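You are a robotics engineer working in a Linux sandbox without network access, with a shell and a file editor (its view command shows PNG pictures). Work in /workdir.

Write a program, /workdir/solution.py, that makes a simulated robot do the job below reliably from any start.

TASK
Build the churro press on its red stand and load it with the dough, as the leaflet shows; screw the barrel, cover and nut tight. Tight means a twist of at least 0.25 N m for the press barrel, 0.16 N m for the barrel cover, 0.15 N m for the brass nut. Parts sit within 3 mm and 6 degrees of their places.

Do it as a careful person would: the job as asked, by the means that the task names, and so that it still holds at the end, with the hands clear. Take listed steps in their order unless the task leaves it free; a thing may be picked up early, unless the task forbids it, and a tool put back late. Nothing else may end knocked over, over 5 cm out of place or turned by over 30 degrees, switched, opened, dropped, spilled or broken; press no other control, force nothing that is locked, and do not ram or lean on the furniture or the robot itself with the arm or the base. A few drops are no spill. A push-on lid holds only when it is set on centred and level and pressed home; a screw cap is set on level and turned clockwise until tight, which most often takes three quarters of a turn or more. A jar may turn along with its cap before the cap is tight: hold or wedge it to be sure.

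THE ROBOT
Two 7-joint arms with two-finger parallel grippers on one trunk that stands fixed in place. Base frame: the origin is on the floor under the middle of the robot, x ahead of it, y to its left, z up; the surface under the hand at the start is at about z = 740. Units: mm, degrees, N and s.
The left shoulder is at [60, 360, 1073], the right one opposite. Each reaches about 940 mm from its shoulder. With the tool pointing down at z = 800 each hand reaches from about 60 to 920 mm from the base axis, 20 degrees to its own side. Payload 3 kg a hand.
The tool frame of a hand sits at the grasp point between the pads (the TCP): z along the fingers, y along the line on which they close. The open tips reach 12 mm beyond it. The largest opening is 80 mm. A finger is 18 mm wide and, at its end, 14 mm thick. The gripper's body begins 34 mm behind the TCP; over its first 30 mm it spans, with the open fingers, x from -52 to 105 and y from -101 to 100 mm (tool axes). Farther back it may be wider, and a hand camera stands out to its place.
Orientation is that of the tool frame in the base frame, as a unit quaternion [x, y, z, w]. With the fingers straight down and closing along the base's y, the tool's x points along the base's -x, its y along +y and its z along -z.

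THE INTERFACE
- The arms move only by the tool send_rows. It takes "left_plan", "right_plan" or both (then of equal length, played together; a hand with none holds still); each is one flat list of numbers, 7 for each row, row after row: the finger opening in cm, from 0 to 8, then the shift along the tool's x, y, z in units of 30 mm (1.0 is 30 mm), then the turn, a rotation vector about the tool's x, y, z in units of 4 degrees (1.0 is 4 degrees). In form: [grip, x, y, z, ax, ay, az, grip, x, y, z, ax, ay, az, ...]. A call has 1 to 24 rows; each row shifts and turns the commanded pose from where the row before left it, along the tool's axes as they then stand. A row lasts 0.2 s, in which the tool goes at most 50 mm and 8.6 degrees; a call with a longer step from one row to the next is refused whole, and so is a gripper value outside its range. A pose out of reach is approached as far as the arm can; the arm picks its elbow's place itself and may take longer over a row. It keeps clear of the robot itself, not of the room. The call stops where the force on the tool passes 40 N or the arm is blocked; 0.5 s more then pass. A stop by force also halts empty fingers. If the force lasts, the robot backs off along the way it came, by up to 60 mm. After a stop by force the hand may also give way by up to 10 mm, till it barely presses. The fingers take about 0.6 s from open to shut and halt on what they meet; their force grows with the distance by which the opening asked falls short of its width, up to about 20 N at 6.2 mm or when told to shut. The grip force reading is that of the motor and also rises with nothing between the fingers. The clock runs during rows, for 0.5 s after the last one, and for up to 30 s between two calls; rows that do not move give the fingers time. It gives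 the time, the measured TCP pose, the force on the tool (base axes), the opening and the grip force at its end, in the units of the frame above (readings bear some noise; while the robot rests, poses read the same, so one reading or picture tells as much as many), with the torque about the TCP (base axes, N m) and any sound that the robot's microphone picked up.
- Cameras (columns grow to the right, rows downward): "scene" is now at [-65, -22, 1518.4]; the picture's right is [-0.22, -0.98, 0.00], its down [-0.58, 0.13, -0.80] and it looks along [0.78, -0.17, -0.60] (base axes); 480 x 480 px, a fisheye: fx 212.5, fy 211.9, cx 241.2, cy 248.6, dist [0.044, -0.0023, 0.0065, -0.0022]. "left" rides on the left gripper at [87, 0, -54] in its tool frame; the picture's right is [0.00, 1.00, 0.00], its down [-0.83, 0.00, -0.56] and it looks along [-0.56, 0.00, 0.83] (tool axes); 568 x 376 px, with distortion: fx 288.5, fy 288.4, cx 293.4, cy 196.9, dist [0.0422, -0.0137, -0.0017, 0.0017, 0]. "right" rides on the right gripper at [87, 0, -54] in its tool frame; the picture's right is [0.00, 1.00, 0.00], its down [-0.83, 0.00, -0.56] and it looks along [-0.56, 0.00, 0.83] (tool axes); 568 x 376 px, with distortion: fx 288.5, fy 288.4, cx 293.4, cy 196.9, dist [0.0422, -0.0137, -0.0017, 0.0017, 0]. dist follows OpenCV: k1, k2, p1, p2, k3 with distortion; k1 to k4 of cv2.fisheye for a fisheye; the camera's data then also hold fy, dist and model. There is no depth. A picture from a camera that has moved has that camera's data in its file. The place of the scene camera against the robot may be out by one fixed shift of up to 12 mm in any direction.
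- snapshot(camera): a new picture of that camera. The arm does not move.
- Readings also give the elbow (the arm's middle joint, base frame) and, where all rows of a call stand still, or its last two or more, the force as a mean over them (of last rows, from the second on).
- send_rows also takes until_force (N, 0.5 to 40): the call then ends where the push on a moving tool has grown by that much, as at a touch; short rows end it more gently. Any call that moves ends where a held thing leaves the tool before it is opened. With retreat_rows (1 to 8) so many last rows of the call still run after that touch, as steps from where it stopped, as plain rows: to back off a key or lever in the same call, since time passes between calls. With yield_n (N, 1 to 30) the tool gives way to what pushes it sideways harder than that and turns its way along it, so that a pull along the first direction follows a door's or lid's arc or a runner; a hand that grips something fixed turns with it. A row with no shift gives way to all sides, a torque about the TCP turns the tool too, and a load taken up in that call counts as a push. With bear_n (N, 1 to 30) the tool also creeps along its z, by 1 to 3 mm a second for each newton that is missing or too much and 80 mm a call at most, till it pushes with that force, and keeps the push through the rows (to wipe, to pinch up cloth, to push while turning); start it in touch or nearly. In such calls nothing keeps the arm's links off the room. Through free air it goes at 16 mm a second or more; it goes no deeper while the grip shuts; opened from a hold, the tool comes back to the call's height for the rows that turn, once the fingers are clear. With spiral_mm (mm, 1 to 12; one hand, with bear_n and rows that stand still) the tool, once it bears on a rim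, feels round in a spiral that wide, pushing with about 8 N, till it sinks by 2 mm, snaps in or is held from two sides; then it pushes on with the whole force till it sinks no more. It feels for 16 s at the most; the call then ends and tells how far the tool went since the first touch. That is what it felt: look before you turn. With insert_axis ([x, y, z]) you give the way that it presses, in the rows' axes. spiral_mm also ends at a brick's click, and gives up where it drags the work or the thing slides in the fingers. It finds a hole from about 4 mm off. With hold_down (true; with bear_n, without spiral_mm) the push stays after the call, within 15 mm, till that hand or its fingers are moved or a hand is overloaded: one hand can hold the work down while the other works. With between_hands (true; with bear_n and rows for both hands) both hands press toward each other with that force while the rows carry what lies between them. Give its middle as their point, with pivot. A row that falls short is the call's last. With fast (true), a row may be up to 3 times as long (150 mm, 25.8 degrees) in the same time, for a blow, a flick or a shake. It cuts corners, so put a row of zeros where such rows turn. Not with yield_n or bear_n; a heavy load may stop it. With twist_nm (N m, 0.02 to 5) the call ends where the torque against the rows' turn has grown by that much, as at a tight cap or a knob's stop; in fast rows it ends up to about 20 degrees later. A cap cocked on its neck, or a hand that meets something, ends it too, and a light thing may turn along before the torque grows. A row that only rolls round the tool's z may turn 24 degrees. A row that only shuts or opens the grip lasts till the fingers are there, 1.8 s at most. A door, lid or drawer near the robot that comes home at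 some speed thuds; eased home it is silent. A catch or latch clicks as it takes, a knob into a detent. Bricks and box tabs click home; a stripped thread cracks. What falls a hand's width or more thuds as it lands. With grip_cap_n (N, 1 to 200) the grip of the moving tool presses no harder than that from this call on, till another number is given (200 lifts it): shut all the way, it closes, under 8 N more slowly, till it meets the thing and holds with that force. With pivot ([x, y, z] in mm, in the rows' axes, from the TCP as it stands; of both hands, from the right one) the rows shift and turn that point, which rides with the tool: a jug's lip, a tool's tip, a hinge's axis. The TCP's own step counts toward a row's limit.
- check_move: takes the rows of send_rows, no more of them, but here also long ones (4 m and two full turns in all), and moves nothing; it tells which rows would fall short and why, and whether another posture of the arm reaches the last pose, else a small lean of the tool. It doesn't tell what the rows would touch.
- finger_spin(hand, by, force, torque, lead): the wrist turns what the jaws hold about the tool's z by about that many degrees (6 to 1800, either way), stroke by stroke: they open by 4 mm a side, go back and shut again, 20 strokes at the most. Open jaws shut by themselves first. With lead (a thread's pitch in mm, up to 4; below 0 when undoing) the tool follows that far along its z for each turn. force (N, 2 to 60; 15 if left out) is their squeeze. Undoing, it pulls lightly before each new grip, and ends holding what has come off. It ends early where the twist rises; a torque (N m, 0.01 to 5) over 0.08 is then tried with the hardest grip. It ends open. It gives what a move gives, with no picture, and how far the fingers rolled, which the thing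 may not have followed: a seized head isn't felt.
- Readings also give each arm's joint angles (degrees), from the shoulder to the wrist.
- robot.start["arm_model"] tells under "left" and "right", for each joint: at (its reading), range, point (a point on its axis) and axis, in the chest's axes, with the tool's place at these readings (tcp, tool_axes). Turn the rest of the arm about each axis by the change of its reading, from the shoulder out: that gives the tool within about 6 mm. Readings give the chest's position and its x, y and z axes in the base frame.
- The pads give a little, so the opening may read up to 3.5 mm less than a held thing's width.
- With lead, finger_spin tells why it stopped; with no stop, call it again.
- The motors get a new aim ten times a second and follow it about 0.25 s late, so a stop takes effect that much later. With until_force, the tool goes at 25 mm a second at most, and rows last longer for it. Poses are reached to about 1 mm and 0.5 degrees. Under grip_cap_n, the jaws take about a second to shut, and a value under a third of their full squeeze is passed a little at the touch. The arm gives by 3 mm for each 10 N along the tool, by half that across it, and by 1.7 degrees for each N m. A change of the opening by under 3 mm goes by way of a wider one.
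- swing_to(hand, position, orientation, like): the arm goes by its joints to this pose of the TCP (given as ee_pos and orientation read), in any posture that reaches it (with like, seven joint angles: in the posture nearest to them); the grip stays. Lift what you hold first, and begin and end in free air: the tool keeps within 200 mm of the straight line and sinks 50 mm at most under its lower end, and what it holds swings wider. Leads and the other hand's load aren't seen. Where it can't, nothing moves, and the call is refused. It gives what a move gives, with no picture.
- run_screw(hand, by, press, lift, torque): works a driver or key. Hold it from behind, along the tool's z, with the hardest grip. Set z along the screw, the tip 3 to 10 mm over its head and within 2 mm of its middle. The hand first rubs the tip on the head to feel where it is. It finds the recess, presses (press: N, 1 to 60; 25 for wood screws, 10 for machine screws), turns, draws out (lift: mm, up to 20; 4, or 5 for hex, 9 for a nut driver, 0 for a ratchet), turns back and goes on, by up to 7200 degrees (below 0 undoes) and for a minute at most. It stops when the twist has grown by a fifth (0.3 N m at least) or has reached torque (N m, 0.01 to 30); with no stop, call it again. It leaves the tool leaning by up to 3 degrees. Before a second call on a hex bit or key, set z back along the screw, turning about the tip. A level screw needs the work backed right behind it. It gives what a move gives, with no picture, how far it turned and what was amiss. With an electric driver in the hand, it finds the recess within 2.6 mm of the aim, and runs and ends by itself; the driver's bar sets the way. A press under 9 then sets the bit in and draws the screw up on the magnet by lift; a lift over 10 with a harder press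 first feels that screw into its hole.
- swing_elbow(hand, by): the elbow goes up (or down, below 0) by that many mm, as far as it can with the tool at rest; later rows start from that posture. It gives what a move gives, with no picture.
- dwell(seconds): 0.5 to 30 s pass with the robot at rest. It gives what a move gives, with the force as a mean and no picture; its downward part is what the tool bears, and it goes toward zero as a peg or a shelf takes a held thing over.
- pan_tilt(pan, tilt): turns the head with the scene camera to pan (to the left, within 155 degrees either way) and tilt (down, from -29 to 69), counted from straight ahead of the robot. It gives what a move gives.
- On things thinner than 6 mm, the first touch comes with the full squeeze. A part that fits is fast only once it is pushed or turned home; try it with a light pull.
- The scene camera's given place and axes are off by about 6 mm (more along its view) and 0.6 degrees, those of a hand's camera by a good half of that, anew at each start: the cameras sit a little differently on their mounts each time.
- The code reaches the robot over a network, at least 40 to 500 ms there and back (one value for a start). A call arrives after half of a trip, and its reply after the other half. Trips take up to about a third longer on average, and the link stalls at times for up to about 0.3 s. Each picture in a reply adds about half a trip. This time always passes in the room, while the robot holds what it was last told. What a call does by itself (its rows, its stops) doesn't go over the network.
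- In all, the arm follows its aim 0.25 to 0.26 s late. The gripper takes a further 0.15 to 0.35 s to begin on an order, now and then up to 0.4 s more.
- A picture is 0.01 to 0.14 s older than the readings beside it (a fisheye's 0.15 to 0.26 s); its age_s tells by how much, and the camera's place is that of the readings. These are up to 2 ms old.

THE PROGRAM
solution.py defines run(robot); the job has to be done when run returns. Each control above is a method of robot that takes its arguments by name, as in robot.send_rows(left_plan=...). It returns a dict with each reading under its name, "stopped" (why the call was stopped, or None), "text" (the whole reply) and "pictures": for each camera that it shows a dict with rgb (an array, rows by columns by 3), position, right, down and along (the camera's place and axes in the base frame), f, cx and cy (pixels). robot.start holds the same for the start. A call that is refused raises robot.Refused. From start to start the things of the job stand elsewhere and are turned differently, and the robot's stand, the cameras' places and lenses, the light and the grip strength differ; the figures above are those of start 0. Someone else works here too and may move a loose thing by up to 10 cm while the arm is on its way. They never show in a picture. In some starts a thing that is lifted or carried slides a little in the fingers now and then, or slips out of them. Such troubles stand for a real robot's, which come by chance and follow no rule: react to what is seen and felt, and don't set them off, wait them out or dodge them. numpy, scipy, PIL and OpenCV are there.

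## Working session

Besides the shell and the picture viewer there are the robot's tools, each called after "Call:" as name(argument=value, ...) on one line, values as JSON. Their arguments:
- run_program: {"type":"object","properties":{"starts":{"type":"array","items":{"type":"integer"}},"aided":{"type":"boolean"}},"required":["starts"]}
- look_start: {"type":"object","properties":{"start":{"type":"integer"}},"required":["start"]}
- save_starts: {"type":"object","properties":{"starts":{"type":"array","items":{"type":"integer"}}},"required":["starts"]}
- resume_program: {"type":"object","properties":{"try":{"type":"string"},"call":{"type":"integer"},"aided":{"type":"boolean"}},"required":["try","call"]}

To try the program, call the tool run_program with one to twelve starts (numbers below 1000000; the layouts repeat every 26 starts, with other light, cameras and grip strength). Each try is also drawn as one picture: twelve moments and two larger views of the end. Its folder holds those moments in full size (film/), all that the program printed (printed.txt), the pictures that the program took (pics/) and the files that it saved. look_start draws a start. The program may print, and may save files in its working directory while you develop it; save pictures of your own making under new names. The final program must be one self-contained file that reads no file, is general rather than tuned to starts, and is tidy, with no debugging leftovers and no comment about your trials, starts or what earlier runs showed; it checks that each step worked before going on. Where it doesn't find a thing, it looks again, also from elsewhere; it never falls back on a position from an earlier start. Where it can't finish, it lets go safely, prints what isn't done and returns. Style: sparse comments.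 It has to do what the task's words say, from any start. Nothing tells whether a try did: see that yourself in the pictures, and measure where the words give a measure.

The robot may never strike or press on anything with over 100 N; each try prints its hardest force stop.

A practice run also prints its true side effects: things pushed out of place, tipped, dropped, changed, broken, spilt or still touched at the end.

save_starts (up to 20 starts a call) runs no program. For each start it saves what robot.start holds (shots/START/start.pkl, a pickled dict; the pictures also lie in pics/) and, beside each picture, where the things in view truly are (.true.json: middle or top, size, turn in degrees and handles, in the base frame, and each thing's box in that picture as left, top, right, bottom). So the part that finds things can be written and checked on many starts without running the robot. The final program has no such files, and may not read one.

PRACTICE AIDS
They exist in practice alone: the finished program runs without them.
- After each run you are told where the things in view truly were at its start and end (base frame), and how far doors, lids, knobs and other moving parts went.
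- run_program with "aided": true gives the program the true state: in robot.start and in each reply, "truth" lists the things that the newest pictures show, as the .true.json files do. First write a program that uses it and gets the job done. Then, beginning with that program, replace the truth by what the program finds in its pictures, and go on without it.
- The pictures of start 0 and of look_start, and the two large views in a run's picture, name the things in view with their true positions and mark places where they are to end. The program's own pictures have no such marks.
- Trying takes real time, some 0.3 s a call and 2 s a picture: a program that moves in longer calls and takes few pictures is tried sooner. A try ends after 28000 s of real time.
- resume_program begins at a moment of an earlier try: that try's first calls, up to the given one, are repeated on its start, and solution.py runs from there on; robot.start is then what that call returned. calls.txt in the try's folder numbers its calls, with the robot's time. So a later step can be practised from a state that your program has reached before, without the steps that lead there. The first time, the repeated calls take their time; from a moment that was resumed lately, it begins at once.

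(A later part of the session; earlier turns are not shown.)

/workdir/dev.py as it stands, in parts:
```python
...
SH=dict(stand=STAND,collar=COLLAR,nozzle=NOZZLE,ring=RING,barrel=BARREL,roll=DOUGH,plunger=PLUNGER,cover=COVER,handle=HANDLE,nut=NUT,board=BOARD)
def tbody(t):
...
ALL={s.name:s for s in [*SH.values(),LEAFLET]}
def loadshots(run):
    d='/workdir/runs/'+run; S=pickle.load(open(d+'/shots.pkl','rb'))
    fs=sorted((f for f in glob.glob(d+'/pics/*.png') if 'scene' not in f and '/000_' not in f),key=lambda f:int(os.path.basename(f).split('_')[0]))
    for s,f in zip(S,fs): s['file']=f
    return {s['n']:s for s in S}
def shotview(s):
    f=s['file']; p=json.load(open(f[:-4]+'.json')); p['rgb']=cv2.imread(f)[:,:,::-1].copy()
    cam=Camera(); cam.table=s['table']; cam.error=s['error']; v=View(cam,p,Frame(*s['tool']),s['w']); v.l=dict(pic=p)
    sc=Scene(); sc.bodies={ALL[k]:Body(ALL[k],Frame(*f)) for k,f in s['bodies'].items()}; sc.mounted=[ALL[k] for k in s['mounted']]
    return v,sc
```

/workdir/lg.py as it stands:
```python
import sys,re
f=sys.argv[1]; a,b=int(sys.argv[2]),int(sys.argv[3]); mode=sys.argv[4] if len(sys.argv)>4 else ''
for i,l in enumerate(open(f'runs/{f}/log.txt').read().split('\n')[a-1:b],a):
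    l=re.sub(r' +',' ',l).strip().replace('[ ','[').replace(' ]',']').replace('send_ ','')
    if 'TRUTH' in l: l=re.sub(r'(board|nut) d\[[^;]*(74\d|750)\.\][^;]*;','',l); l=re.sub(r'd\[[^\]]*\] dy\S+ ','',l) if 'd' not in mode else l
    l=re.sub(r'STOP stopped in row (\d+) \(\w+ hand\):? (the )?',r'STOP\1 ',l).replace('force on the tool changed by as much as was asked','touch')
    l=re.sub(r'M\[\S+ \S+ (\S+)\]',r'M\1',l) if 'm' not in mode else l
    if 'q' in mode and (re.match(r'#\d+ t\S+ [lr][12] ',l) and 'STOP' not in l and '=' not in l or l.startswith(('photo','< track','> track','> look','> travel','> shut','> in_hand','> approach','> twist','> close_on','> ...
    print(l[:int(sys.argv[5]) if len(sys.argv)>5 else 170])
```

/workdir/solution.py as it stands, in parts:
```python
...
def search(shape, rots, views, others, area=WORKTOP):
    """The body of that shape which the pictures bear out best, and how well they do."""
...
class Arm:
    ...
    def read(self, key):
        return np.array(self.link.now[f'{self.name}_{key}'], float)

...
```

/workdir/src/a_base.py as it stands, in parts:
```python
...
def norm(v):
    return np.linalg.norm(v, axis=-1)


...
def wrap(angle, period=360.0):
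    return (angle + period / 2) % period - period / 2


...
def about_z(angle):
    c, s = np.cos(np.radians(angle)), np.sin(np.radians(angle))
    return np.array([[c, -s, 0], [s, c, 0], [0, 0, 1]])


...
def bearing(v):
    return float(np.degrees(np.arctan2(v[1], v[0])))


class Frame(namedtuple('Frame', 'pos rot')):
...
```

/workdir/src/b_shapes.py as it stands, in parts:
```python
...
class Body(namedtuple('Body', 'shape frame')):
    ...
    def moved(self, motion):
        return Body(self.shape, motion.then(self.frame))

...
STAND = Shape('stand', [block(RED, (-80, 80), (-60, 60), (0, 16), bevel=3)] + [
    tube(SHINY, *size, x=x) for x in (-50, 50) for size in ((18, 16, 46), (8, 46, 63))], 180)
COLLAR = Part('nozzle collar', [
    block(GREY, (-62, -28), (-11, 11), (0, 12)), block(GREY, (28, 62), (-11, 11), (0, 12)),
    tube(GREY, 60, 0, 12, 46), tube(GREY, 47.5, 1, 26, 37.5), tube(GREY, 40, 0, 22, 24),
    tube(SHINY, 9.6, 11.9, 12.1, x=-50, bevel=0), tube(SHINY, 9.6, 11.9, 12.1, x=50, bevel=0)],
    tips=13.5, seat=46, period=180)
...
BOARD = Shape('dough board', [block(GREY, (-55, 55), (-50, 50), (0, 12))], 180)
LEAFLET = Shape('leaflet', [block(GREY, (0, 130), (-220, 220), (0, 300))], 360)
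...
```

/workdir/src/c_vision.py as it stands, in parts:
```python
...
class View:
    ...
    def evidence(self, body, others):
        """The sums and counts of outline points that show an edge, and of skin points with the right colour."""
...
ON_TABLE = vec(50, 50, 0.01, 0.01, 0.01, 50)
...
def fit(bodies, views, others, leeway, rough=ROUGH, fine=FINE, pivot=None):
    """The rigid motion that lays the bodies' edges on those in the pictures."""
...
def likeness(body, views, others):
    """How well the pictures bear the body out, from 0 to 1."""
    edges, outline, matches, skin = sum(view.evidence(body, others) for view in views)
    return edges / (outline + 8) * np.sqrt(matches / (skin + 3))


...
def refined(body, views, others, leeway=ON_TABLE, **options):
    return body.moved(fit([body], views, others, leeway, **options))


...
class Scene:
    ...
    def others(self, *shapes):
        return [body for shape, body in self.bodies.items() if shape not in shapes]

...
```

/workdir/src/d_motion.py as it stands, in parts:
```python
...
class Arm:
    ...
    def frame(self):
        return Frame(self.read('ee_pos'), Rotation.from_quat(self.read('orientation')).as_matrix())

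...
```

```bash
cd /workdir && F="dwell\|> lower\|> regrip\|< regrip\|> mount\|> take\|< take\|> insert\|stroke False\|> stroke\|> let_go\|> find\|< find True\|photographs\|TRUTH"; grep -n "^> \|^! " runs/021_start2/log.txt | cut -c1-60 | tr '\n' ';' ; echo; grep -n -B6 "^ *! \(take\|close_on\|lower\|check\|travel\|shut\)" runs/021_start2/log.txt | sed 's/  */ /g; s/M\[[^]]*\]//' | cut -c1-190 | grep -v "! approach\|! insert\|! mount"
```

```text
1:> get_bearings;131:> step nozzle collar;209:> step star nozzle;291:> step sealing ring;368:> step press barrel;559:> step dough;602:! step the dough slipped out of the fingers;603:> recover;651:> step dough;723:> step plunger;765:! step the plunger slipped out of the fingers;766:> recover;814:> step plunger;895:! step the plunger does not show in its place;896:> recover;905:> step plunger;981:> step barrel cover;1305:> step handle;1335:! step the right arm was held up: stopped in row 1 (rig;1336:> recover;1345:> step handle;1464:> step brass nut;1823:! step the brass nut does not get tight;1824:> recover;1833:> step brass nut;2392:! step the brass nut does not get tight;2393:> recover;2402:> step brass nut;2785:> turn_handle 78.2 2;2837:> withdraw;
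592- #355 t508.9 send_ l2 ([541.4 -43.1 833.4] y-15.2 t0.2) F[-0.1 -0.2 -1.3]  w42.0 
593- < take left
594- > insert left
595- > approach stand
596- > travel left ([ 487.4 -185.1 995. ] y-20.0 t0.2)
597- #356 t512.6 send_ l16 ([ 495. -165. 999.] y-19.2 t0.5) F[-0.8 -1.1 0.7]  w0.0 heard: thud STOP stopped in row 15 (left hand): the held thing left the tool; the commanded pose is now the
598: ! travel the dough slipped out of the fingers
--
755- #451 t625.6 send_ l4 ([800.6 9.2 900.7] y-30.2 t-11.8) F[ 0.2 0.4 -0.9]  w9.3 
756- < take left
757- > insert left
758- > approach stand
759- > travel left ([ 486.5 -184.6 1056. ] y-40.0 t-11.8)
760- #452 t629.6 send_ l18 ([ 499.3 -178.1 1073.2] y-39.5 t-12.0) F[-1.1 -0.3 -0.5]  w0.2 heard: thud STOP stopped in row 17 (left hand): the held thing left the tool; the commanded pose is 
761: ! travel the plunger slipped out of the fingers
--
885- #529 t738.8 send_ r2 ([ 487.2 -182.3 1063.9] y-0.1 t0.3) F[-0.5 -0.5 -0.4]  w23.1 
886- photo #530 right j [-28. -21. 47. 134. 17. 61. 9.]
887- > track_press 
888- < track_press True
889- > confirm plunger 
890- < confirm False
891: ! check the plunger does not show in its place
--
1326- #801 t1093.0 send_ r9 ([ 635.3 -288.3 758.3] y140.7 t0.9) F[0.9 0.2 0.1]  w47.8 until_force=7 the right forearm leant on something, up to 24 N 
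1327- #802 t1093.8 send_ r1 ([ 635.2 -288.3 758.3] y140.7 t0.9) F[0. 0.2 0.1]  w47.8 the right forearm leant on something, up to 24 N 
1328- #803 t1094.6 send_ r1 ([ 635.2 -288.3 758.3] y140.7 t0.9) F[ 0.3 -0.2 -0.3]  w47.8 the right forearm leant on something, up to 23 N 
1329- #804 t1095.4 send_ r1 ([ 632.8 -289.1 755.5] y141.0 t-0.0) F[ 0.1 -0.2 0.3]  w47.8 the right forearm leant on something, up to 38 N hardest press of base, trunk or arm so far: 37 N 
1330- #805 t1096.2 send_ r1 ([ 632.7 -289.1 755.4] y141.0 t-0.1) F[-0.6 -0.4 -0.5]  w47.8 the right forearm leant on something, up to 32 N hardest press of base, trunk or arm so far: 37 N 
1331- #806 t1097.2 send_ r1 ([ 633.1 -290.2 754.7] y140.7 t0.0) F[-0.8 0.7 -0.5]  w47.8 the right forearm leant on something, up to 43 N hardest press of base, trunk or arm so far: 43 N STOP
1332: ! close_on the right arm was held up: stopped in row 1 (right hand): the arm was blocked (forearm on something outside); the commanded pose is now the measured one
1333: ! take the right arm was held up: stopped in row 1 (right hand): the arm was blocked (forearm on something outside); the commanded pose is now the measured one
```

```bash
cd /workdir && F="dwell\|> lower\|> regrip\|< regrip\|> mount\|> take\|< take\|> insert\|stroke False\|> stroke\|> let_go\|> find\|< find True\|photographs"; python lg.py 021_start2 650 980 qd 170 | grep -v "$F" | grep -v " [lr][0-9]* (.*w2[0-9].[0-9]$" | sed 's/stand d[^;]*;//' | head -90;  sed -n 1305,1326p runs/021_start2/log.txt | sed 's/  */ /g; s/M\[[^]]*\]//' | cut -c1-160 | grep "photo\|leant"; grep -h "leant" runs/021_*/log.txt | wc -l; grep -h "photo #" runs/021_start2/log.txt | sed 's/  */ /g; s/photo //' | tr '\n' ';' | cut -c1-3500
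```

```text
> step dough
#389 t557.8 r8 ([448.1 -520. 1100.8] y0.2 t0.1) F[0.4 0.7 -0.1] M-0.01 w80.0
#390 t562.5 l20 ([534.7 -71. 831.4] y-60.1 t-0.0) F[-0.3 0.4 1.3] M0.02 w66.7
TRUTH barrel d[-0.2 -0.9 -0.] dy0 T[487. -184. 861.] y-52 t0;
< approach Move(0.4 left ([531.6 -69.9 797.] y-60.0 t0.0) o67 <dough [531.6 -69.9 769.] y-0 l0.0>)
#400 t571.9 l9 ([530.6 -68.9 798.9] y-60.1 t0.1) F[0.3 1. -0.9] M0.00 w66.7 until_force=7
#408 t582.7 l15 ([488.5 -186.8 995.5] y-39.6 t0.6) F[0. 1.3 -1.1] M-0.03 w41.7
< in_hand <dough [487.9 -186.5 967.3] y20 l0.3>
TRUTH barrel d[-0.2 -0.9 -0.] dy0 T[487. -184. 861.] y-52 t0;
< approach Move(0.3 left ([486.9 -185. 932.1] y-40.0 t0.3) o56 None)
#425 t598.4 l12 ([487.5 -185.4 931.2] y-39.9 t0.1) F[0.4 0.8 0.2] M0.00 w41.7 until_force=4
< lower True
#428 t601.8 l4 ([487.5 -185.1 982.5] y-39.9 t0.0) F[0.2 -0.5 0.] M-0.03 w55.5
> check left dough
TRUTH roll d[-3.2 1.1 -0.] dy0 T[490. -186. 851.] y58 t0;
> step plunger
#431 t606.4 l12 ([800.7 9.8 902.8] y-30.1 t-12.1) F[0. 0.5 0.6] M0.02 w32.6
TRUTH roll d[-3.2 1.1 -0.] dy0 T[490. -186. 851.] y58 t0;
< approach Move(0.4 left ([800.9 9.1 857.7] y-30.0 t-12.0) o33 <plunger [800.9 9.1 807.8] y-0 l0.0>)
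#441 t616.3 l11 ([800.1 9.1 858.9] y-30.3 t-11.8) F[0.6 -0.4 0.6] M0.03 w32.6 until_force=7
#451 t625.6 l4 ([800.6 9.2 900.7] y-30.2 t-11.8) F[0.2 0.4 -0.9] M0.02 w9.3
#452 t629.6 l18 ([499.3 -178.1 1073.2] y-39.5 t-12.0) F[-1.1 -0.3 -0.5] M0.01 w0.2 heard: thud STOP17 held thing left the tool; the commanded pose is now the measured one
! travel the plunger slipped out of the fingers
! approach the plunger slipped out of the fingers
! insert the plunger slipped out of the fingers
! mount the plunger slipped out of the fingers
! step the plunger slipped out of the fingers
> recover
> survey
#460 t640.3 l17 ([429.2 439.1 1120.4] y0.3 t14.9) F[-0.2 -0.2 0.2] M0.00 w80.2
#463 t644.1 l10 ([429.8 133.1 1121.] y0.3 t14.9) F[0.1 -0.2 -0.6] M-0.01 w80.2
#466 t647.5 l8 ([661.6 93. 1079.2] y25.2 t-0.2) F[0.1 -0.1 -0.5] M0.02 w80.2
#469 t651.7 l12 ([679.9 470. 1079.4] y-34.6 t0.1) F[0. 0.5 -0.3] M0.00 w80.2
#472 t655.0 l8 ([450.7 520.9 1100.1] y0.1 t-0.0) F[-0.3 0.2 0.5] M0.01 w80.2
#473 t656.7 r5 ([428.8 -440.3 1120.4] y-0.1 t14.9) F[-0.1 0.2 0.1] M0.01 w80.0
#476 t660.4 r10 ([429.9 -128.2 1119.9] y-0.1 t15.1) F[0.1 0.2 0.7] M0.00 w80.0
#479 t663.8 r8 ([661.2 -90.5 1080.9] y-25.1 t0.1) F[0.3 -0.2 0.4] M-0.01 w80.0
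#482 t668.0 r12 ([680.7 -469.6 1079.8] y35.0 t-0.0) F[-0.8 0.4 0.] M0.03 w80.0
> step plunger
#485 t675.4 r12 ([589. -124.7 902.9] y-14.9 t-0.0) F[-0.4 0.1 0.1] M-0.03 w33.2
TRUTH roll d[-3.2 1.1 -0.] dy0 T[490. -186. 851.] y58 t0;
< approach Move(-0.1 right ([588.2 -124.1 856.] y-15.0 t0.0) o34 <plunger [588.2 -124.1 807.8] y-0 l0.0>)
#495 t685.5 r11 ([587.5 -123.3 855.2] y-14.9 t0.1) F[0.2 0.4 -0.5] M-0.02 w33.2 until_force=7
#505 t694.8 r4 ([587.9 -124.3 899.4] y-15.1 t-0.0) F[-0.1 -0.2 -1.] M0.02 w9.4
#506 t698.3 r14 ([486.1 -186.6 1056.4] y-0.3 t-0.3) F[0.2 -0.3 -1.4] M0.03 w8.8
< in_hand <plunger [486. -186.4 1007.7] y15 l0.3>
TRUTH roll d[-3.2 1.1 -0.] dy0 T[490. -186. 851.] y58 t0; plunger d[1. -0.4 1.7] dy0 T[485. -186. 1006.] y117 t0;
< approach Move(-0.1 right ([487.1 -184.9 996.3] y0.0 t-0.0) o23 None)
#520 t711.4 r10 ([486.8 -185.4 1000.5] y-0.3 t-0.1) F[0.7 0. -1.1] M-0.01 w8.8 until_force=5
#521 t712.8 r7 ([487.1 -184.8 998.4] y-0.5 t-0.1) F[0. -0.3 0.6] M0.01 w8.8 until_force=4 STOP4 touch; the commanded pose now l
#522 t714.1 r6 ([486.2 -184.1 998.3] y-0.1 t-0.3) F[0.8 -0.2 -0.3] M-0.03 w8.8 until_force=4 STOP4 touch; the commanded pose now l
#523 t715.2 r6 ([486.3 -184.5 998.3] y-0.1 t-0.0) F[1.3 0.3 -0.2] M0.02 w8.8 until_force=4 STOP3 touch; the commanded pose now l
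#524 t732.2 r4 ([486.9 -183.1 997.7] y-1.0 t0.5) F[0.2 -0.7 6.] M-0.06 w8.7 bear_n=6 spiral_mm=3.5 the right tool went since the first touch: [0.8, 1.4, -0.7]
< lower True
> check right plunger
< confirm False
! check the plunger does not show in its place
TRUTH roll d[-3.2 1.1 -0.] dy0 T[490. -186. 851.] y58 t0;
! insert the plunger does not show in its place
! mount the plunger does not show in its place
! step the plunger does not show in its place
> recover
> step plunger
#537 t748.2 r11 ([451.8 -519.5 1104.8] y0.3 t-0.3) F[-0.1 -0.3 0.2] M0.01 w35.9
#538 t752.6 l19 ([487.4 -183.5 1040.2] y-30.0 t-0.0) F[-0.1 -0.4 -1.1] M0.00 w34.2
TRUTH roll d[-3.2 1.1 -0.] dy0 T[490. -186. 851.] y58 t0;
< approach Move(-0.1 left ([488.3 -184.8 996.] y-30.0 t0.0) o33 <plunger [488.3 -184.8 947.8] y78 l0.0>)
#548 t762.7 l11 ([487.8 -185.5 996.8] y-30.0 t0.2) F[-0.1 0.2 0.6] M0.00 w34.2 until_force=7
#558 t772.1 l4 ([486.6 -185.5 1038.3] y-29.9 t0.1) F[-0.6 -0.1 -1.] M-0.02 w9.5
#559 t773.4 l3 ([486.2 -184.2 1053.5] y-39.7 t-0.6) F[0.1 0.9 -1.1] M-0.01 w9.5
< in_hand <plunger [486.6 -183.9 1005.6] y69 l0.4>
TRUTH roll d[-3.2 1.1 -0.] dy0 T[490. -186. 851.] y58 t0; plunger d[1.6 -0.9 -0.4] dy0 T[485. -183. 1006.] y104 t0;
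< approach Move(-0.1 left ([486.8 -184.9 995.9] y-40.0 t-0.6) o22 None)
#573 t786.6 l11 ([487.2 -185.6 1000.3] y-40.1 t-0.5) F[0. 0.4 -1.3] M-0.03 w9.5 until_force=5
#574 t788.5 l7 ([488. -185.9 995.8] y-40.1 t-0.5) F[0.3 -0.3 0.2] M-0.03 w9.5 until_force=4 STOP6 touch; the commanded pose now li
#575 t790.1 l5 ([487.8 -185.3 996.] y-39.6 t-0.5) F[0.2 -0.9 1.] M0.01 w9.5 until_force=4 STOP5 touch; the commanded pose now li
< lower True
> check left plunger
< confirm True
TRUTH roll d[-3.2 1.1 -0.] dy0 T[490. -186. 851.] y58 t0; plunger d[-0.2 -0.9 -0.3] dy0 T[487. -184. 948.] y104 t0;
 photo #793 right j [ -15. 34. 21. 120. -24. 30. -118.]
 #801 t1093.0 send_ r9 ([ 635.3 -288.3 758.3] y140.7 t0.9) F[0.9 0.2 0.1]  w47.8 until_force=7 the right forearm leant on something, up to 24 N 
9
 #4 left j [ 4. -23. -13. 132. -7. 85. -6.]; #7 left j [ 18. -14. 9. 124. 9. 82. 25.]; #10 left j [18. 19. 8. 92. -2. 69. 51.]; #13 left j [ -9. 14. -1. 98. 0. 68. -45.]; #17 right j [-13. -22. 2. 132. -2. 84. -11.]; #20 right j [ 2. -14. 24. 124. 12. 83. 22.]; #23 right j [ 5. 20. 23. 92. -8. 70. 54.]; #26 right j [-27. 14. 18. 99. -5. 67. -42.]; #30 left j [-11. -38. 15. 151. 17. 74. 44.]; #33 left j [ 10. 13. 28. 98. -10. 90. -10.]; #36 left j [ -3. 23. 24. 88. -19. 75. -65.]; #39 left j [-17. 18. -0. 93. 6. 82. 21.]; #43 right j [-28. -43. 30. 150. 27. 78. 35.]; #46 right j [-10. 18. 52. 97. -17. 92. -5.]; #49 right j [-20. 28. 47. 87. -30. 79. -59.]; #52 right j [-39. 20. 25. 93. -2. 82. 27.]; #56 right j [ -21. 2. 43. 144. -2. 35. -108.]; #59 right j [-17. 2. 39. 144. -2. 34. -19.]; #62 right j [-14. 1. 36. 145. -2. 34. 71.]; #66 left j [ 30. 39. 26. 91. -20. 55. -99.]; #69 left j [ 42. 36. 11. 92. -8. 53. -15.]; #72 left j [55. 35. -4. 92. 3. 53. 68.]; #76 right j [ 16. 50. 18. 88. -20.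 46. 34.]; #97 right j [-18. 14. 37. 144. -19. 27. -43.]; #119 right j [-19. 11. 39. 144. -15. 28. -45.]; #122 right j [ 16. 41. 24. 108. -26. 37. 11.]; #143 right j [ -9. 12. 29. 144. -13. 26. -8.]; #169 right j [ -9. 8. 30. 144. -9. 32. -11.]; #172 right j [ 30. 58. 23. 75. -24. 52. 14.]; #189 right j [ -8. 10. 28. 145. -10. 27. -10.]; #214 right j [-10. 8. 32. 144. -10. 30. -10.]; #217 right j [ -4. 43. 22. 88. -19. 53. -20.]; #236 right j [ -51. -6. 74. 143. 9. 39. -194.]; #333 right j [-15. -6. 38. 143. 6. 42. 60.]; #337 left j [ 49. 33. -10. 110. 8. 37. 20.]; #366 left j [ 28. -26. -33. 131. -14. 88. 2.]; #369 left j [ 42. -14. -12. 124. 4. 83. 29.]; #372 left j [ 40. 20. -19. 91. 7. 70. 45.]; #375 left j [ 11. 15. -24. 98. 6. 68. -50.]; #379 right j [-20. -22. 8. 132. -0. 84. -12.]; #382 right j [ -6. -16. 32. 124. 14. 84. 20.]; #385 right j [ -1. 22. 30. 91. -11. 70. 56.]; #388 right j [-33. 15. 26. 99. -7. 68. -41.]; #392 left j [ 40. 35. 2. 107. -2. 39. -16.]; #410 left j [50. 30. 2. 87. -1. 63. 13.]; #430 left j [50. 30. 3. 89. -1. 61. 13.]; #433 left j [26. 56. -2. 60. 3. 52. -6.]; #462 left j [ 20. -26. -27. 132. -12. 86. 0.]; #465 left j [ 33. -14. -4. 124. 6. 82. 28.]; #468 left j [ 33. 19. -10. 92. 3. 69. 47.]; #471 left j [ 5. 14. -17. 99. 4. 67. -48.]; #475 right j [-40. -25. 25. 132. 6. 85. -19.]; #478 right j [-28. -22. 50. 123. 21. 86. 14.]; #481 right j [-18. 28. 52. 90. -22. 73. 63.]; #484 right j [-59. 23. 57. 98. -21. 70. -32.]; #487 right j [-22. 27. 48. 120. -28. 45. 58.]; #508 right j [-30. -22. 49. 136. 19. 60. 8.]; #530 right j [-28. -21. 47. 134. 17. 61. 9.]; #540 left j [ 35. 28. 21. 85. -10. 68. 28.]; #561 left j [ 35. 28. 22. 85. -11. 69. 19.]; #580 left j [ 35. 28. 22. 83. -11. 71. 18.]; #584 right j [-13. 55. 15. 79. -55. 85. -36.]; #605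 right j [ -0. -24. 31. 151. -56. 37. -76.]; #790 right j [ -2. 10. 41. 114. -36. 100. -32.]; #793 right j [ -15. 34. 21. 120. -24. 30. -118.]; #816 right j [ -15. 34. 21. 119. -24. 30. -117.]; #837 right j [ -14. -17. 34. 137. 11. 58. -197.]; #864 right j [ -6. -14. 27. 136. 7. 58. -193.]; #886 right j [ -4. -16. 25. 135. 8. 59. -194.]; #889 right j [-18. 21. 20. 144. -23. 18. -98.]; #908 right j [ -4. -15. 26. 136. 8. 57. -194.]; #1037 right j [ 2. -12. 20. 139. 5. 52. -191.]; #1040 right j [-12. -13. 34. 139. 9. 52. -88.]; #1062 left j [ 29. 29. 30. 85. -15. 70. 90.]; #1138 left j [-96. -34. 138. 83. 23. 72. 79.]; #1251 left j [-78. -58. 102. 84. 57. 83. 64.]; #1254 left j [-80
```

```bash
cd /workdir && export OMP_NUM_THREADS=1 OPENBLAS_NUM_THREADS=1; cat > t_hand.py <<'EOF'
from dev import *
for run in sys.argv[1:]:
    S=loadshots(run); out=[]
    for n,s in S.items():
        if not s['held']: continue
        sh=ALL[s['held']]; t=[t for t in s['truth'] if SH.get(t['name'].split()[-1]) is sh]
        if not t: out.append(f'{n} {sh.name} no truth'); continue
        t=t[0]; b=Body(sh,Frame(*s['bodies'][sh.name])); tool=Frame(*s['tool']); yaw=bearing(tool.rot[:,1])-90
        d=(np.array(t['centre'])-b.middle)@about_z(yaw)
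        out.append('%d %s d%s tilt %.0f(%.1f) dy%.0f w%.1f'%(n,sh.name.split()[-1],d.round(1),t['tilt'],b.frame.lean,wrap(t['yaw']-b.frame.yaw,180) if sh.period else 0,s['w']))
    print(run); print('\n'.join(out))
EOF
python t_hand.py 021_start24 021_start1 021_start2
```

```text
021_start24
70 collar d[-0.2  0.4  0.5] tilt 0(0.3) dy-0 w47.0
112 nozzle d[-0.1 -0.  -0.2] tilt 0(0.4) dy0 w35.4
150 ring d[ 0.1 -0.2  0.9] tilt 0(0.2) dy0 w57.9
195 barrel d[0.7 0.2 0.3] tilt 1(0.4) dy0 w57.7
215 barrel d[ 2.8 -0.6 -1.9] tilt 3(0.9) dy0 w58.0
238 barrel d[ 6.4  0.2 -1.4] tilt 2(0.5) dy0 w57.8
363 dough d[ 0.6  0.3 -0. ] tilt 0(0.3) dy0 w42.2
406 plunger d[-0.7  0.3 -0.4] tilt 0(0.5) dy0 w9.2
445 cover d[-1.  -0.4 -0.4] tilt 0(0.3) dy0 w59.1
601 handle d[-0.6  0.3  0.3] tilt 0(0.2) dy-0 w23.7
650 nut d[-1.1  0.4  1. ] tilt 0(0.3) dy0 w24.7
021_start1
70 handle d[ 1.5 -0.2  0.6] tilt 0(0.2) dy0 w23.5
243 collar d[-0.3  0.3 -0.7] tilt 0(0.3) dy4 w46.6
292 nozzle d[0.5 0.1 0.3] tilt 0(0.1) dy0 w35.3
341 nozzle d[-1.2  0.4  2.9] tilt 9(0.4) dy0 w35.6
387 ring d[-0.4 -0.1  1.4] tilt 1(0.2) dy0 w58.2
433 barrel d[ 1.4  0.4 -0.5] tilt 1(0.4) dy0 w57.7
621 dough d[-0.   0.4  0.5] tilt 0(0.2) dy0 w41.7
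659 plunger d[-0.1 -0.1 -4.4] tilt 0(0.0) dy0 w6.7
684 plunger d[ 1.  -0.5 -4.9] tilt 0(0.3) dy0 w6.7
705 plunger d[ 1.7 -0.6 -4.3] tilt 0(0.3) dy0 w6.7
734 plunger d[ 0.2  0.4 -5. ] tilt 1(0.4) dy0 w6.7
762 plunger d[0.8 0.  0.3] tilt 0(0.1) dy0 w9.4
807 cover d[ 1.3 -0.3 -0.1] tilt 0(0.3) dy0 w59.1
814 cover d[ 0.9 -0.   3.1] tilt 10(0.3) dy0 w59.1
839 cover d[-0.9 -0.1  0.3] tilt 1(0.3) dy0 w59.2
1100 handle d[-0.  -0.3 -0.5] tilt 0(0.1) dy0 w23.5
1145 nut d[-1.6  0.   0.7] tilt 0(0.3) dy0 w25.3
021_start2
97 collar d[ 0.6  0.3 -0.3] tilt 1(0.5) dy-0 w47.3
143 nozzle d[ 0.1 -0.1 -0.2] tilt 0(0.2) dy0 w34.9
189 ring d[0.8 0.5 1.1] tilt 1(0.4) dy0 w57.8
236 barrel d[-0.2 -0.2 -0.5] tilt 0(0.2) dy0 w57.6
410 dough d[-1.  -0.1 -0.3] tilt 0(0.3) dy0 w41.7
508 plunger d[-1.   0.4 -1.7] tilt 0(0.3) dy0 w8.8
561 plunger d[-1.8 -0.3  0.4] tilt 0(0.4) dy0 w9.5
605 cover d[0.3 0.1 0.2] tilt 0(0.3) dy0 w58.8
837 handle d[ 0.5  0.  -0.1] tilt 0(0.3) dy0 w23.6
864 handle d[-0.2 -0.4 -4.4] tilt 1(0.0) dy1 w23.5
908 nut d[-1.3  0.1  1. ] tilt 1(0.2) dy0 w24.9
```

```bash
cd /workdir && export OMP_NUM_THREADS=1 OPENBLAS_NUM_THREADS=1; cat > t_acc.py <<'EOF'
from dev import *
for run in sys.argv[1:]:
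    S=loadshots(run); print(run)
    last=list(S.values())[-1]; print({s['arm']:s['error'].round(2) for s in S.values()})
    for n,s in S.items():
        if not s['error'].any() or s['tool'][0][2]>1075: continue
        v,sc=shotview(s); T={SH.get(t['name'].split()[-1]):t for t in s['truth']}; yaw=bearing(v.tool.rot[:,1])-90; out=''
        for sh,b in sc.bodies.items():
            if sh in T and sh not in (BOARD,LEAFLET) and sh.name!=s['held'] and sh not in sc.mounted and norm((b.middle-v.tool.pos)[:2])<40:
                tb=tbody(T[sh]); oth=sc.others(sh)
                if sh is STAND:
                    m=fit([b],[v],oth,ON_TABLE); f=b.moved(m); out+=' stand %s dy%.1f n%d'%(((f.middle-tb.middle)@about_z(yaw))[:2].round(1),wrap(f.frame.yaw-tb.frame.yaw,180),v.evidence(b,oth)[1])
                    if sc.mounted and COLLAR in T:
                        c=sc.bodies[COLLAR]; f=refined(c,[v],sc.others(COLLAR),rough=(6,4)); out+=' collar %s'%((f.middle-T[COLLAR]['centre'])@about_z(yaw))[:2].round(1)
                else:
                    f=refined(b,[v],oth,rough=(20,12,7,4)); out+=' %s %s dy%.1f L%.2f (was %s)'%(sh.name,((f.middle-tb.middle)@about_z(yaw))[:2].round(1),wrap(f.frame.yaw-tb.frame.yaw,180)*bool(sh.period),likeness(f,[v],oth),((b.middle-tb.middle)@about_z(yaw))[:2].round(1))
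        if out: print(n,s['arm'][0],'z%.0f y%.0f'%(v.tool.pos[2],yaw),out)
EOF
python t_acc.py 021_start24 021_start1 021_start2 | cut -c1-150
```

```text
021_start24
{'left': array([-2.24, -0.25, -1.76, -0.17, -0.11, -0.01]), 'right': array([ 4.96,  4.24, -0.48, -0.26, -0.1 , -0.22])}
29 r z910 y-215  stand [-1.4 -1.2] dy0.2 n116
32 r z911 y55  stand [ 0.5 -1. ] dy0.3 n105
35 r z910 y-35  stand [0.5 0.4] dy0.2 n114
39 l z911 y-147  stand [-0.3 -0.5] dy0.1 n130
42 l z910 y-57  stand [-0.4  0.6] dy0.2 n104
45 l z910 y33  stand [0.9 0.8] dy0.3 n130
48 l z800 y36  nozzle collar [0.4 0.7] dy0.5 L0.40 (was [ 0.3 -0.3])
70 l z850 y-116  stand [ 0.4 -0.2] dy0.2 n66
91 l z863 y-117  stand [-0.  -0.1] dy0.3 n80 nozzle collar [ 0.3 -0.2] dy-0.5 L0.48 (was [ 0.6 -0.2])
94 l z792 y-120  star nozzle [-0.8 -0. ] dy-0.0 L0.85 (was [-0.9 -0.3])
112 l z851 y-120  stand [ 0.2 -0. ] dy0.2 n68 collar [ 0.4 -0.1]
129 l z870 y-120  stand [ 0.1 -0.1] dy0.3 n83 collar [ 0.6 -0.3] star nozzle [ 0.2 -0.3] dy-0.0 L0.67 (was [1.7 0.4])
132 l z790 y-120  sealing ring [ 0.1 -0.6] dy-0.0 L0.71 (was [-0.6 -1. ])
150 l z857 y-120  stand [ 0.1 -0.1] dy0.2 n69 collar [ 0.2 -0.2]
170 l z872 y-120  stand [ 0.1 -0. ] dy0.3 n79 collar [-0.1 -0. ] sealing ring [-0.7  0.3] dy-0.0 L0.57 (was [ 0.  -0.1])
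173 l z876 y-120  press barrel [-0. -0.] dy-0.0 L0.76 (was [-0.7 -0. ])
195 l z930 y59  stand [1.6 0. ] dy0.1 n61 collar [0.9 0.5]
215 l z929 y60  stand [1.5 0.1] dy0.0 n61 collar [0.3 0.9]
238 l z928 y60  stand [1.5 0.1] dy0.0 n60 collar [-11.2   8.1]
342 l z957 y-170  stand [ 0.3 -0.4] dy-0.3 n80 collar [ 0.6 -0.7]
345 l z844 y-165  dough [0.  0.1] dy-0.0 L0.59 (was [-0.1 -0.3])
363 l z992 y-160  stand [ 0.3 -0.6] dy0.0 n76 collar [ 0.3 -1.2]
382 l z983 y-160  stand [ 0.2 -0.8] dy0.0 n76 collar [ 0.3 -1. ] dough [28.   0.5] dy-0.0 L0.07 (was [ 0.9 -0.4])
385 l z900 y-165  plunger [-0.2 -0.2] dy0.0 L0.63 (was [-1.4 -0.2])
406 l z1054 y-160  stand [-0.2 -1.2] dy0.0 n75 collar [ 0.2 -1.3]
422 l z1066 y-160  stand [-0.2 -0.9] dy0.1 n52 collar [ 0.4 -0.9] plunger [2.9 0.1] dy0.0 L0.40 (was [0.2 0.3])
426 r z798 y-105  barrel cover [0.9 1. ] dy0.0 L0.75 (was [-0.  -0.4])
445 r z1060 y-180  stand [-2.2 -0.6] dy-0.7 n8 collar [ 0.7 -0.6]
580 r z1056 y60  stand [ 0.9 -0.4] dy0.0 n78 collar [ 1.5 -0.4]
583 r z790 y-238  handle [0.6 0.1] dy0.2 L0.89 (was [-0.1 -0.4])
601 r z1050 y-140  stand [-1.1  0.6] dy0.1 n64 collar [-1.3  0.6]
628 r z1066 y-240  stand [-0.2 -1.3] dy0.2 n53 collar [-2.  -1.6] handle [ 0.3 -1. ] dy0.5 L0.81 (was [ 2.  -2.4])
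631 r z792 y-240  brass nut [ 1.7 -0.5] dy0.0 L0.81 (was [ 1.2 -1.6])
650 r z1050 y-140  stand [-1.3  0.8] dy-0.1 n63 collar [-1.   1.3]
777 r z1019 y-140  stand [-1.1  0.7] dy-0.0 n64 collar [-1.   0.5]
780 r z1019 y-186  stand [-0.8 -0.4] dy0.1 n71 collar [1.8 0.1]
795 l z1048 y10  stand [0.8 0.6] dy-0.1 n73 collar [0.4 1.2]
893 r z1047 y-140  stand [-1.3  0.9] dy-0.0 n63 collar [-1.5  0.6]
994 r z1018 y-140  stand [-1.4  0.4] dy0.0 n65 collar [-1.7  0.2]
997 r z1018 y-224  stand [-0.4 -0.9] dy0.2 n46 collar [-0.6 -0.8]
1021 r z1047 y-220  stand [-0.9 -1. ] dy0.1 n54 collar [-1. -1.]
1123 r z1048 y-140  stand [-1.4  0.7] dy-0.0 n65 collar [0.2 0.5]
1223 r z1019 y-140  stand [-1.3  0.7] dy-0.0 n64 collar [-0.4  0.8]
1226 r z1019 y-250  stand [ 0.4 -0.9] dy0.3 n50 collar [-0.2 -0.2]
1248 l z1048 y-30  stand [0.  0.8] dy-0.1 n66 collar [-0.4  0.5]
1710 r z1046 y-153  stand [-1.2  0.1] dy-0.2 n69 collar [-0.8  0.8]
1722 r z1018 y-140  stand [-1.   0.9] dy-0.0 n65 collar [-0.3  1.2]
1725 r z1018 y58  stand [ 1.  -0.8] dy0.1 n50 collar [ 0.6 -0.6]
021_start1
{'left': array([-0.83, -0.94, -4.61, -0.3 ,  0.18,  0.05]), 'right': array([-0.86,  0.37,  5.54, -0.39,  0.12, -0.19])}
29 r z910 y-222  stand [ 1.6 -0.4] dy0.3 n104
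32 r z910 y48  stand [ 0.5 -0.6] dy0.1 n121
35 r z910 y-42  stand [ 0.6 -1.4] dy0.2 n104
39 l z911 y-141  stand [0.7 1.3] dy0.1 n117
42 l z911 y-51  stand [ 0.9 -0.2] dy0.1 n120
45 l z910 y39  stand [-1.  -0.9] dy0.1 n118
49 r z791 y-4  handle [-1.3 -0.8] dy0.2 L0.89 (was [-0.3 -1.4])
79 r z801 y-2  nozzle collar [ 2.5 -0.7] dy-4.0 L0.21 (was [-0.3 -0.6])
114 r z801 y-241  nozzle collar [ 0.3 -0.3] dy0.6 L0.39 (was [-0.7  0.4])
150 l z802 y28  nozzle collar [-0.7 -0.8] dy0.5 L0.36 (was [-0.5 -0.5])
186 l z800 y-1  nozzle collar [-0.1 -0.8] dy0.5 L0.28 (was [-0.1 -0.7])
221 r z802 y88  nozzle collar [0.1 0.1] dy0.5 L0.41 (was [-0.8  0.1])
243 r z847 y-170  stand [ 1.3 -0.2] dy0.0 n63
266 r z862 y-174  stand [1.7 0.2] dy0.2 n78 nozzle collar [ 2.8 -0.6] dy-0.0 L0.66 (was [2.8 0.4])
271 l z792 y0  star nozzle [-0.2 -1.4] dy-0.0 L0.81 (was [ 0.  -0.8])
292 l z850 y0  stand [ 0.9 -0.6] dy0.2 n79 collar [-0.1 -1.2]
313 l z872 y-0  stand [ 0.2 -0.7] dy0.3 n85 collar [ 0.7 -1. ] star nozzle [ 1.  -0.8] dy-0.0 L0.75 (was [ 4.  -0.4])
323 l z861 y-0  stand [ 0.1 -0.9] dy-0.0 n80 collar [ 1.1 -1.1] star nozzle [ 0.3 -0.7] dy-0.0 L0.74 (was [ 3.8 -0.3])
341 l z850 y-0  stand [ 0.9 -0.5] dy0.1 n80 collar [ 1.  -1.1]
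362 l z872 y-0  stand [ 1.1 -0.7] dy0.1 n69 collar [ 2.5 -1.8] star nozzle [-1.4 -1.3] dy-0.0 L0.74 (was [ 1.5 -1.3])
365 l z792 y0  sealing ring [-0.5 -1. ] dy-0.0 L0.87 (was [-0.7 -1.1])
387 l z855 y-0  stand [ 1.1 -0.4] dy0.2 n73 collar [ 2.5 -1.4]
410 l z872 y-0  stand [ 0.2 -0.6] dy0.2 n86 collar [-0.3 -1.3] sealing ring [-0.1 -0.5] dy-0.0 L0.81 (was [2.1 0.1])
414 r z878 y-0  press barrel [-0.7 -0.6] dy0.0 L0.84 (was [ 0.1 -0.9])
433 r z931 y-140  stand [ 1.6 -1.6] dy0.6 n62 collar [ 1.  -1.3]
601 r z958 y-142  stand [ 2.4 -1.5] dy-0.1 n56 collar [ 1.2 -1. ]
606 l z841 y0  dough [-0.4 -1.1] dy-0.0 L0.65 (was [ 0.  -1.3])
621 l z994 y-0  stand [-0.4 -1.4] dy-0.2 n59 collar [ 0.3 -1.2]
638 l z984 y-0  stand [-0.5 -1.5] dy-0.2 n48 collar [ 0.1 -1. ] dough [16.6  4.1] dy-0.0 L0.10 (was [-0.5  2.3])
642 r z898 y1  plunger [-0.  -0.5] dy0.0 L0.60 (was [-0. -1.])
659 r z1052 y0  stand [-0.2 -0.9] dy-0.2 n52 collar [-0.  -0.4]
684 r z1054 y-0  stand [-0.2 -1. ] dy-0.1 n51 collar [ 0.5 -0.5]
705 r z1053 y-0  stand [-0.4 -1.3] dy-0.2 n49 collar [ 0.2 -0.7]
744 r z902 y-30  plunger [-1.1 -1. ] dy-0.0 L0.58 (was [-0.2  0.1])
762 r z1055 y-20  stand [-0.1 -1.6] dy-0.7 n52 collar [ 0.4 -0.6]
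785 r z1066 y-19  stand [-0.  -1.4] dy-0.7 n50 collar [ 0.4 -0.5] plunger [ 1.5 -1.1] dy0.0 L0.34 (was [ 0.4 -0.2])
788 r z800 y-15  barrel cover [-1.1 -0.2] dy0.0 L0.86 (was [-0.  -0.1])
807 r z1063 y-200  stand [2.  0.6] dy-0.4 n24 collar [-0.2 -0.1]
823 r z800 y-210  barrel cover [ 0.3 -0.4] dy0.0 L0.77 (was [-0.2 -0.6])
839 r z1061 y-200  stand [1.5 0.3] dy-0.3 n24 collar [-0.2 -0.1]
858 r z1047 y-200  stand [1.3 0.1] dy-0.4 n84 collar [ 0.9 -0.4]
1075 r z1056 y-260  stand [-0.1  0.9] dy-0.5 n75 collar [-0.   0.3]
1079 l z787 y-0  handle [ 0.1 -1.3] dy-0.3 L0.90 (was [1.  2.6])
1100 l z1049 y60  stand [-1.7 -0.4] dy-0.5 n77 collar [-1.6 -0.9]
1122 l z1066 y-40  stand [ 0.8 -1.3] dy-0.5 n59 collar [ 1.2 -0.8] handle [ 1.1 -0.3] dy-0.2 L0.65 (was [ 0.2 -0.3])
1125 l z792 y-45  brass nut [ 1.2 -0.5] dy0.0 L0.83 (was [ 0.8 -0.4])
1145 l z1053 y60  stand [-1.7 -0.2] dy-0.8 n69 collar [-1.4 -0.9]
1269 l z1019 y60  stand [-1.3 -0.5] dy-0.4 n78 collar [-1.1 -0.8]
1293 l z1046 y-10  stand [ 0.  -1.2] dy-0.5 n58 collar [ 0.5 -0.9]
1398 r z1048 y-150  stand [ 2.7 -1.8] dy-0.2 n53 collar [ 1.7 -1. ]
1502 r z1018 y-150  stand [ 2.6 -1.8] dy-0.0 n54 collar [ 1.6 -1.2]
1505 r z1018 y-260  stand [ 0.7 -0.1] dy-0.5 n63 collar [ 0.2 -0.1]
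1513 l z1043 y60  stand [-1.7 -0.1] dy-0.7 n69 collar [-1.4 -0.5]
1531 l z1018 y60  stand [-1.4 -0.4] dy-0.4 n77 collar [-1.4 -0.6]
1552 l z1047 y-20  stand [ 0.1 -1.5] dy-0.6 n57 collar [ 0.7 -0.9]
1659 r z1046 y-150  stand [ 3.1 -1.1] dy-0.6 n53 collar [ 2.  -0.9]
1770 r z1018 y-150  stand [ 3.  -1.2] dy-0.5 n56 collar [ 1.9 -1.1]
1773 r z1019 y-254  stand [0.8 1.5] dy-0.4 n49 collar [0.6 0.6]
1795 l z1046 y-10  stand [-0.2 -1.6] dy-0.4 n65 collar [ 0.6 -1.4]
2303 r z1046 y-163  stand [ 2.4 -1.2] dy-0.1 n53 collar [ 1.2 -0.7]
2320 r z1019 y-150  stand [ 2.6 -1. ] dy-0.7 n54 collar [ 1.2 -0.7]
2323 r z1019 y-249  stand [0.8 1.5] dy-0.7 n54 collar [ 0.6 -0.2]
021_start2
{'left': array([-0.05, -1.64, -5.36, -0.08,  0.49, -0.14]), 'right': array([ 0.56,  1.33,  4.36, -0.01, -0.27,  0.06])}
56 r z910 y-228  stand [-0.9  0.7] dy0.1 n101
59 r z909 y42  stand [-0.7 -0.3] dy0.1 n101
62 r z910 y-48  stand [ 0.2 -0.4] dy0.0 n101
66 l z910 y-162  stand [-1.3  0.4] dy-0.1 n130
69 l z910 y-72  stand [-0.2  0.5] dy0.2 n106
72 l z910 y18  stand [ 0.2 -0.2] dy0.0 n131
76 r z802 y7  nozzle collar [-0.4 -0.9] dy0.5 L0.52 (was [-0.2 -0.6])
97 r z848 y79  stand [-0.4 -0.2] dy0.0 n68
119 r z860 y79  stand [-0.4  0.4] dy0.0 n81 nozzle collar [-1.  0.] dy-0.0 L0.61 (was [-0.8 -0.3])
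122 r z793 y45  star nozzle [-0.1 -0.3] dy0.0 L0.86 (was [ 0.  -0.5])
143 r z850 y40  stand [-0.2 -0.2] dy-0.1 n64 collar [-0.5 -0.5]
169 r z872 y40  stand [-0.2 -0.4] dy0.1 n77 collar [-0.7  0.3] star nozzle [-0.3 -0.3] dy0.0 L0.74 (was [ 1.  -0.2])
172 r z791 y45  sealing ring [-0.6  0.2] dy0.0 L0.79 (was [-0.2  0.3])
189 r z856 y40  stand [-0.3 -0.4] dy-0.0 n67 collar [-0.7  0.3]
214 r z872 y40  stand [-0.2 -0.5] dy0.1 n74 collar [-1.1 -0.4] sealing ring [-1.6 -0.2] dy0.0 L0.68 (was [-0.9 -0.6])
217 r z878 y45  press barrel [-0.5  0.1] dy0.0 L0.82 (was [-0.4 -0.1])
236 r z933 y-150  stand [0.8 0.8] dy0.1 n63 collar [1.4 0.6]
333 r z958 y-41  stand [ 0.4 -0.8] dy0.2 n62 collar [ 0.6 -0.8]
337 l z829 y-15  dough [0.7 0.5] dy-0.0 L0.60 (was [-0.5 -0.8])
392 l z831 y-60  dough [0.2 0.5] dy-0.0 L0.59 (was [ 0.1 -0.2])
410 l z995 y-40  stand [ 0.5 -0.3] dy0.4 n73 collar [0.7 0.1]
430 l z982 y-40  stand [ 0.5 -0.3] dy0.5 n71 collar [ 0.7 -0.1] dough [3.6 0.2] dy-0.0 L0.21 (was [-2.4 -1.2])
433 l z902 y-30  plunger [0.7 0.6] dy0.0 L0.57 (was [0.7 0.2])
487 r z903 y-15  plunger [ 0.5 -1. ] dy0.0 L0.57 (was [-0.3 -0.9])
508 r z1056 y-0  stand [ 0.2 -1. ] dy0.2 n70 collar [ 0.1 -1.3]
530 r z1064 y-0  stand [-0.2 -0.8] dy0.3 n49 collar [ 0.2 -1.3] plunger [ 8.6 -0.9] dy0.0 L0.60 (was [-0.5  0.7])
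540 l z1040 y-30  stand [ 0.4 -0.4] dy0.3 n76 collar [ 0.7 -0.3] plunger [ 1.5 -0.1] dy-0.0 L0.49 (was [ 0.3 -0.9])
561 l z1054 y-40  stand [ 0.  -0.8] dy0.3 n50 collar [ 0.8 -0.3]
580 l z1066 y-40  stand [-0.1 -0.6] dy0.3 n50 collar [ 0.7 -0.2] plunger [ 0.9 -0.3] dy-0.0 L0.57 (was [ 1.3 -0.5])
584 r z807 y60  barrel cover [-0.3  0.6] dy0.0 L0.81 (was [-1.2  0.3])
605 r z1061 y-210  stand [-0.2  0.3] dy-0.7 n8 collar [-0.3  0.9]
790 r z1055 y80  stand [-0.5  0.6] dy-0.2 n84 collar [-0.5  0.5]
793 r z790 y-219  handle [-0.2  0.6] dy-0.1 L0.88 (was [-1.   0.5])
816 r z789 y-219  handle [-0.4  0.6] dy-0.1 L0.88 (was [-0.2  0.6])
837 r z1051 y-150  stand [0.8 1. ] dy-0.0 n56 collar [1.2 0.9]
864 r z1048 y-150  stand [1.2 0.6] dy-0.0 n54 collar [1.8 0.6]
886 r z1066 y-150  stand [1.1 0.7] dy0.0 n59 collar [1.7 0.5] handle [0.6 0.4] dy-0.1 L0.63 (was [ 0.3 -0.4])
889 r z792 y-240  brass nut [ 0.9 -0.1] dy-0.0 L0.85 (was [-1.2  0.1])
908 r z1050 y-150  stand [1.  0.6] dy-0.1 n60 collar [1.7 0.3]
1037 r z1019 y-150  stand [0.9 0.7] dy-0.0 n56 collar [1.7 0.3]
1040 r z1019 y-257  stand [-0.4  0.7] dy0.0 n49 collar [-0.8  1.2]
1062 l z1051 y30  stand [ 0.1 -0.4] dy-0.2 n65 collar [ 0.1 -0.3]
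1138 l z1044 y40  stand [ 0.2 -0.9] dy-0.1 n59 collar [ 0.8 -1.3]
1251 l z1018 y40  stand [ 0.1 -0.5] dy-0.1 n60 collar [ 0.5 -0.6]
1254 l z1018 y-21  stand [ 0.6 -0.1] dy-0.1 n74 collar [0.3 0.2]
1268 l z1019 y40  stand [ 0.2 -0.7] dy-0.1 n60 collar [ 0.5 -0.8]
1289 l z1049 y20  stand [ 0.  -0.4] dy-0.0 n50 collar [ 0.6 -0.7]
1513 l z1044 y40  stand [ 0.2 -0.4] dy-0.1 n58 collar [0.3 0.1]
1635 l z1018 y40  stand [ 0.1 -0.7] dy0.0 n61 collar [ 0.8 -0.8]
1638 l z1018 y-55  stand [0.1 0. ] dy-0.0 n65 collar [0.5 0.5]
1661 l z1046 y-10  stand [0.3 0. ] dy-0.0 n62 collar [ 0.6 -0. ]
1768 l z1046 y40  stand [ 0.1 -0.6] dy-0.1 n59 collar [ 0.4 -0.3]
1785 l z1018 y40  stand [ 0.1 -0.5] dy-0.1 n59 collar [ 0.2 -0.1]
1788 l z1018 y-15  stand [ 0.3 -0.3] dy-0.2 n72 collar [-0.3  0.4]
```

```bash
cd /workdir && grep -l "swing_" runs/*/calls.txt | head; for f in $(grep -l "swing_" runs/*/calls.txt | head -4); do grep -B1 "swing_" $f | head -12; done; grep -h "swing" runs/0[01]*/solution.py | sort | uniq | head; for r in 021_start1 021_start2; do for p in "press barrel" "barrel cover"; do python - <<EOF
import re
L=open('runs/$r/log.txt').read().split('\n'); tot=0; on=False; y=None
for i,l in enumerate(L):
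    if '> stroke' in l and '$p' in l: on=True
    m=re.search(r' y(-?[\d.]+) t',l) if l.strip().startswith('#') and 'send' in l else None
    if m:
        n=float(m.group(1))
        if on and y is not None: tot+=y-n
        y=n
        if on and 'STOP' in l: print('stop at',round(tot),re.search(r'M\[.*?\]',l).group(0),end='; ')
    if '< stroke' in l: on=False
print('$r $p',round(tot))
EOF
done; done
```

```text
            count = max(norm(goal.pos - last.pos) / speed, swing / (2.5 * spin if only_rolls else spin))
            swing = np.hypot(goal.yaw - last.yaw, goal.tilt - last.tilt)
stop at 1085 M[0.00 -0.03 -0.24]; stop at 1086 M[0.03 0.00 -0.14]; stop at 1089 M[0.03 0.06 -0.29]; stop at 1092 M[-0.04 0.05 -0.17]; stop at 1094 M[-0.03 0.04 0.04]; stop at 1096 M[0.04 0.08 -0.14]; stop at 1098 M[0.01 -0.04 -0.30]; stop at 1101 M[0.01 0.03 -0.21]; stop at 1105 M[0.05 0.02 -0.73]; 021_start1 press barrel 1105
stop at 1079 M[0.01 0.01 -0.04]; 021_start1 barrel cover 1080
stop at 1084 M[0.01 -0.06 -0.29]; stop at 1086 M[0.02 -0.03 0.03]; 021_start2 press barrel 1088
stop at 1115 M[0.01 0.06 -0.14]; stop at 1120 M[-0.07 0.28 -0.09]; stop at 1133 M[0.01 0.24 -0.02]; 021_start2 barrel cover 1139
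```

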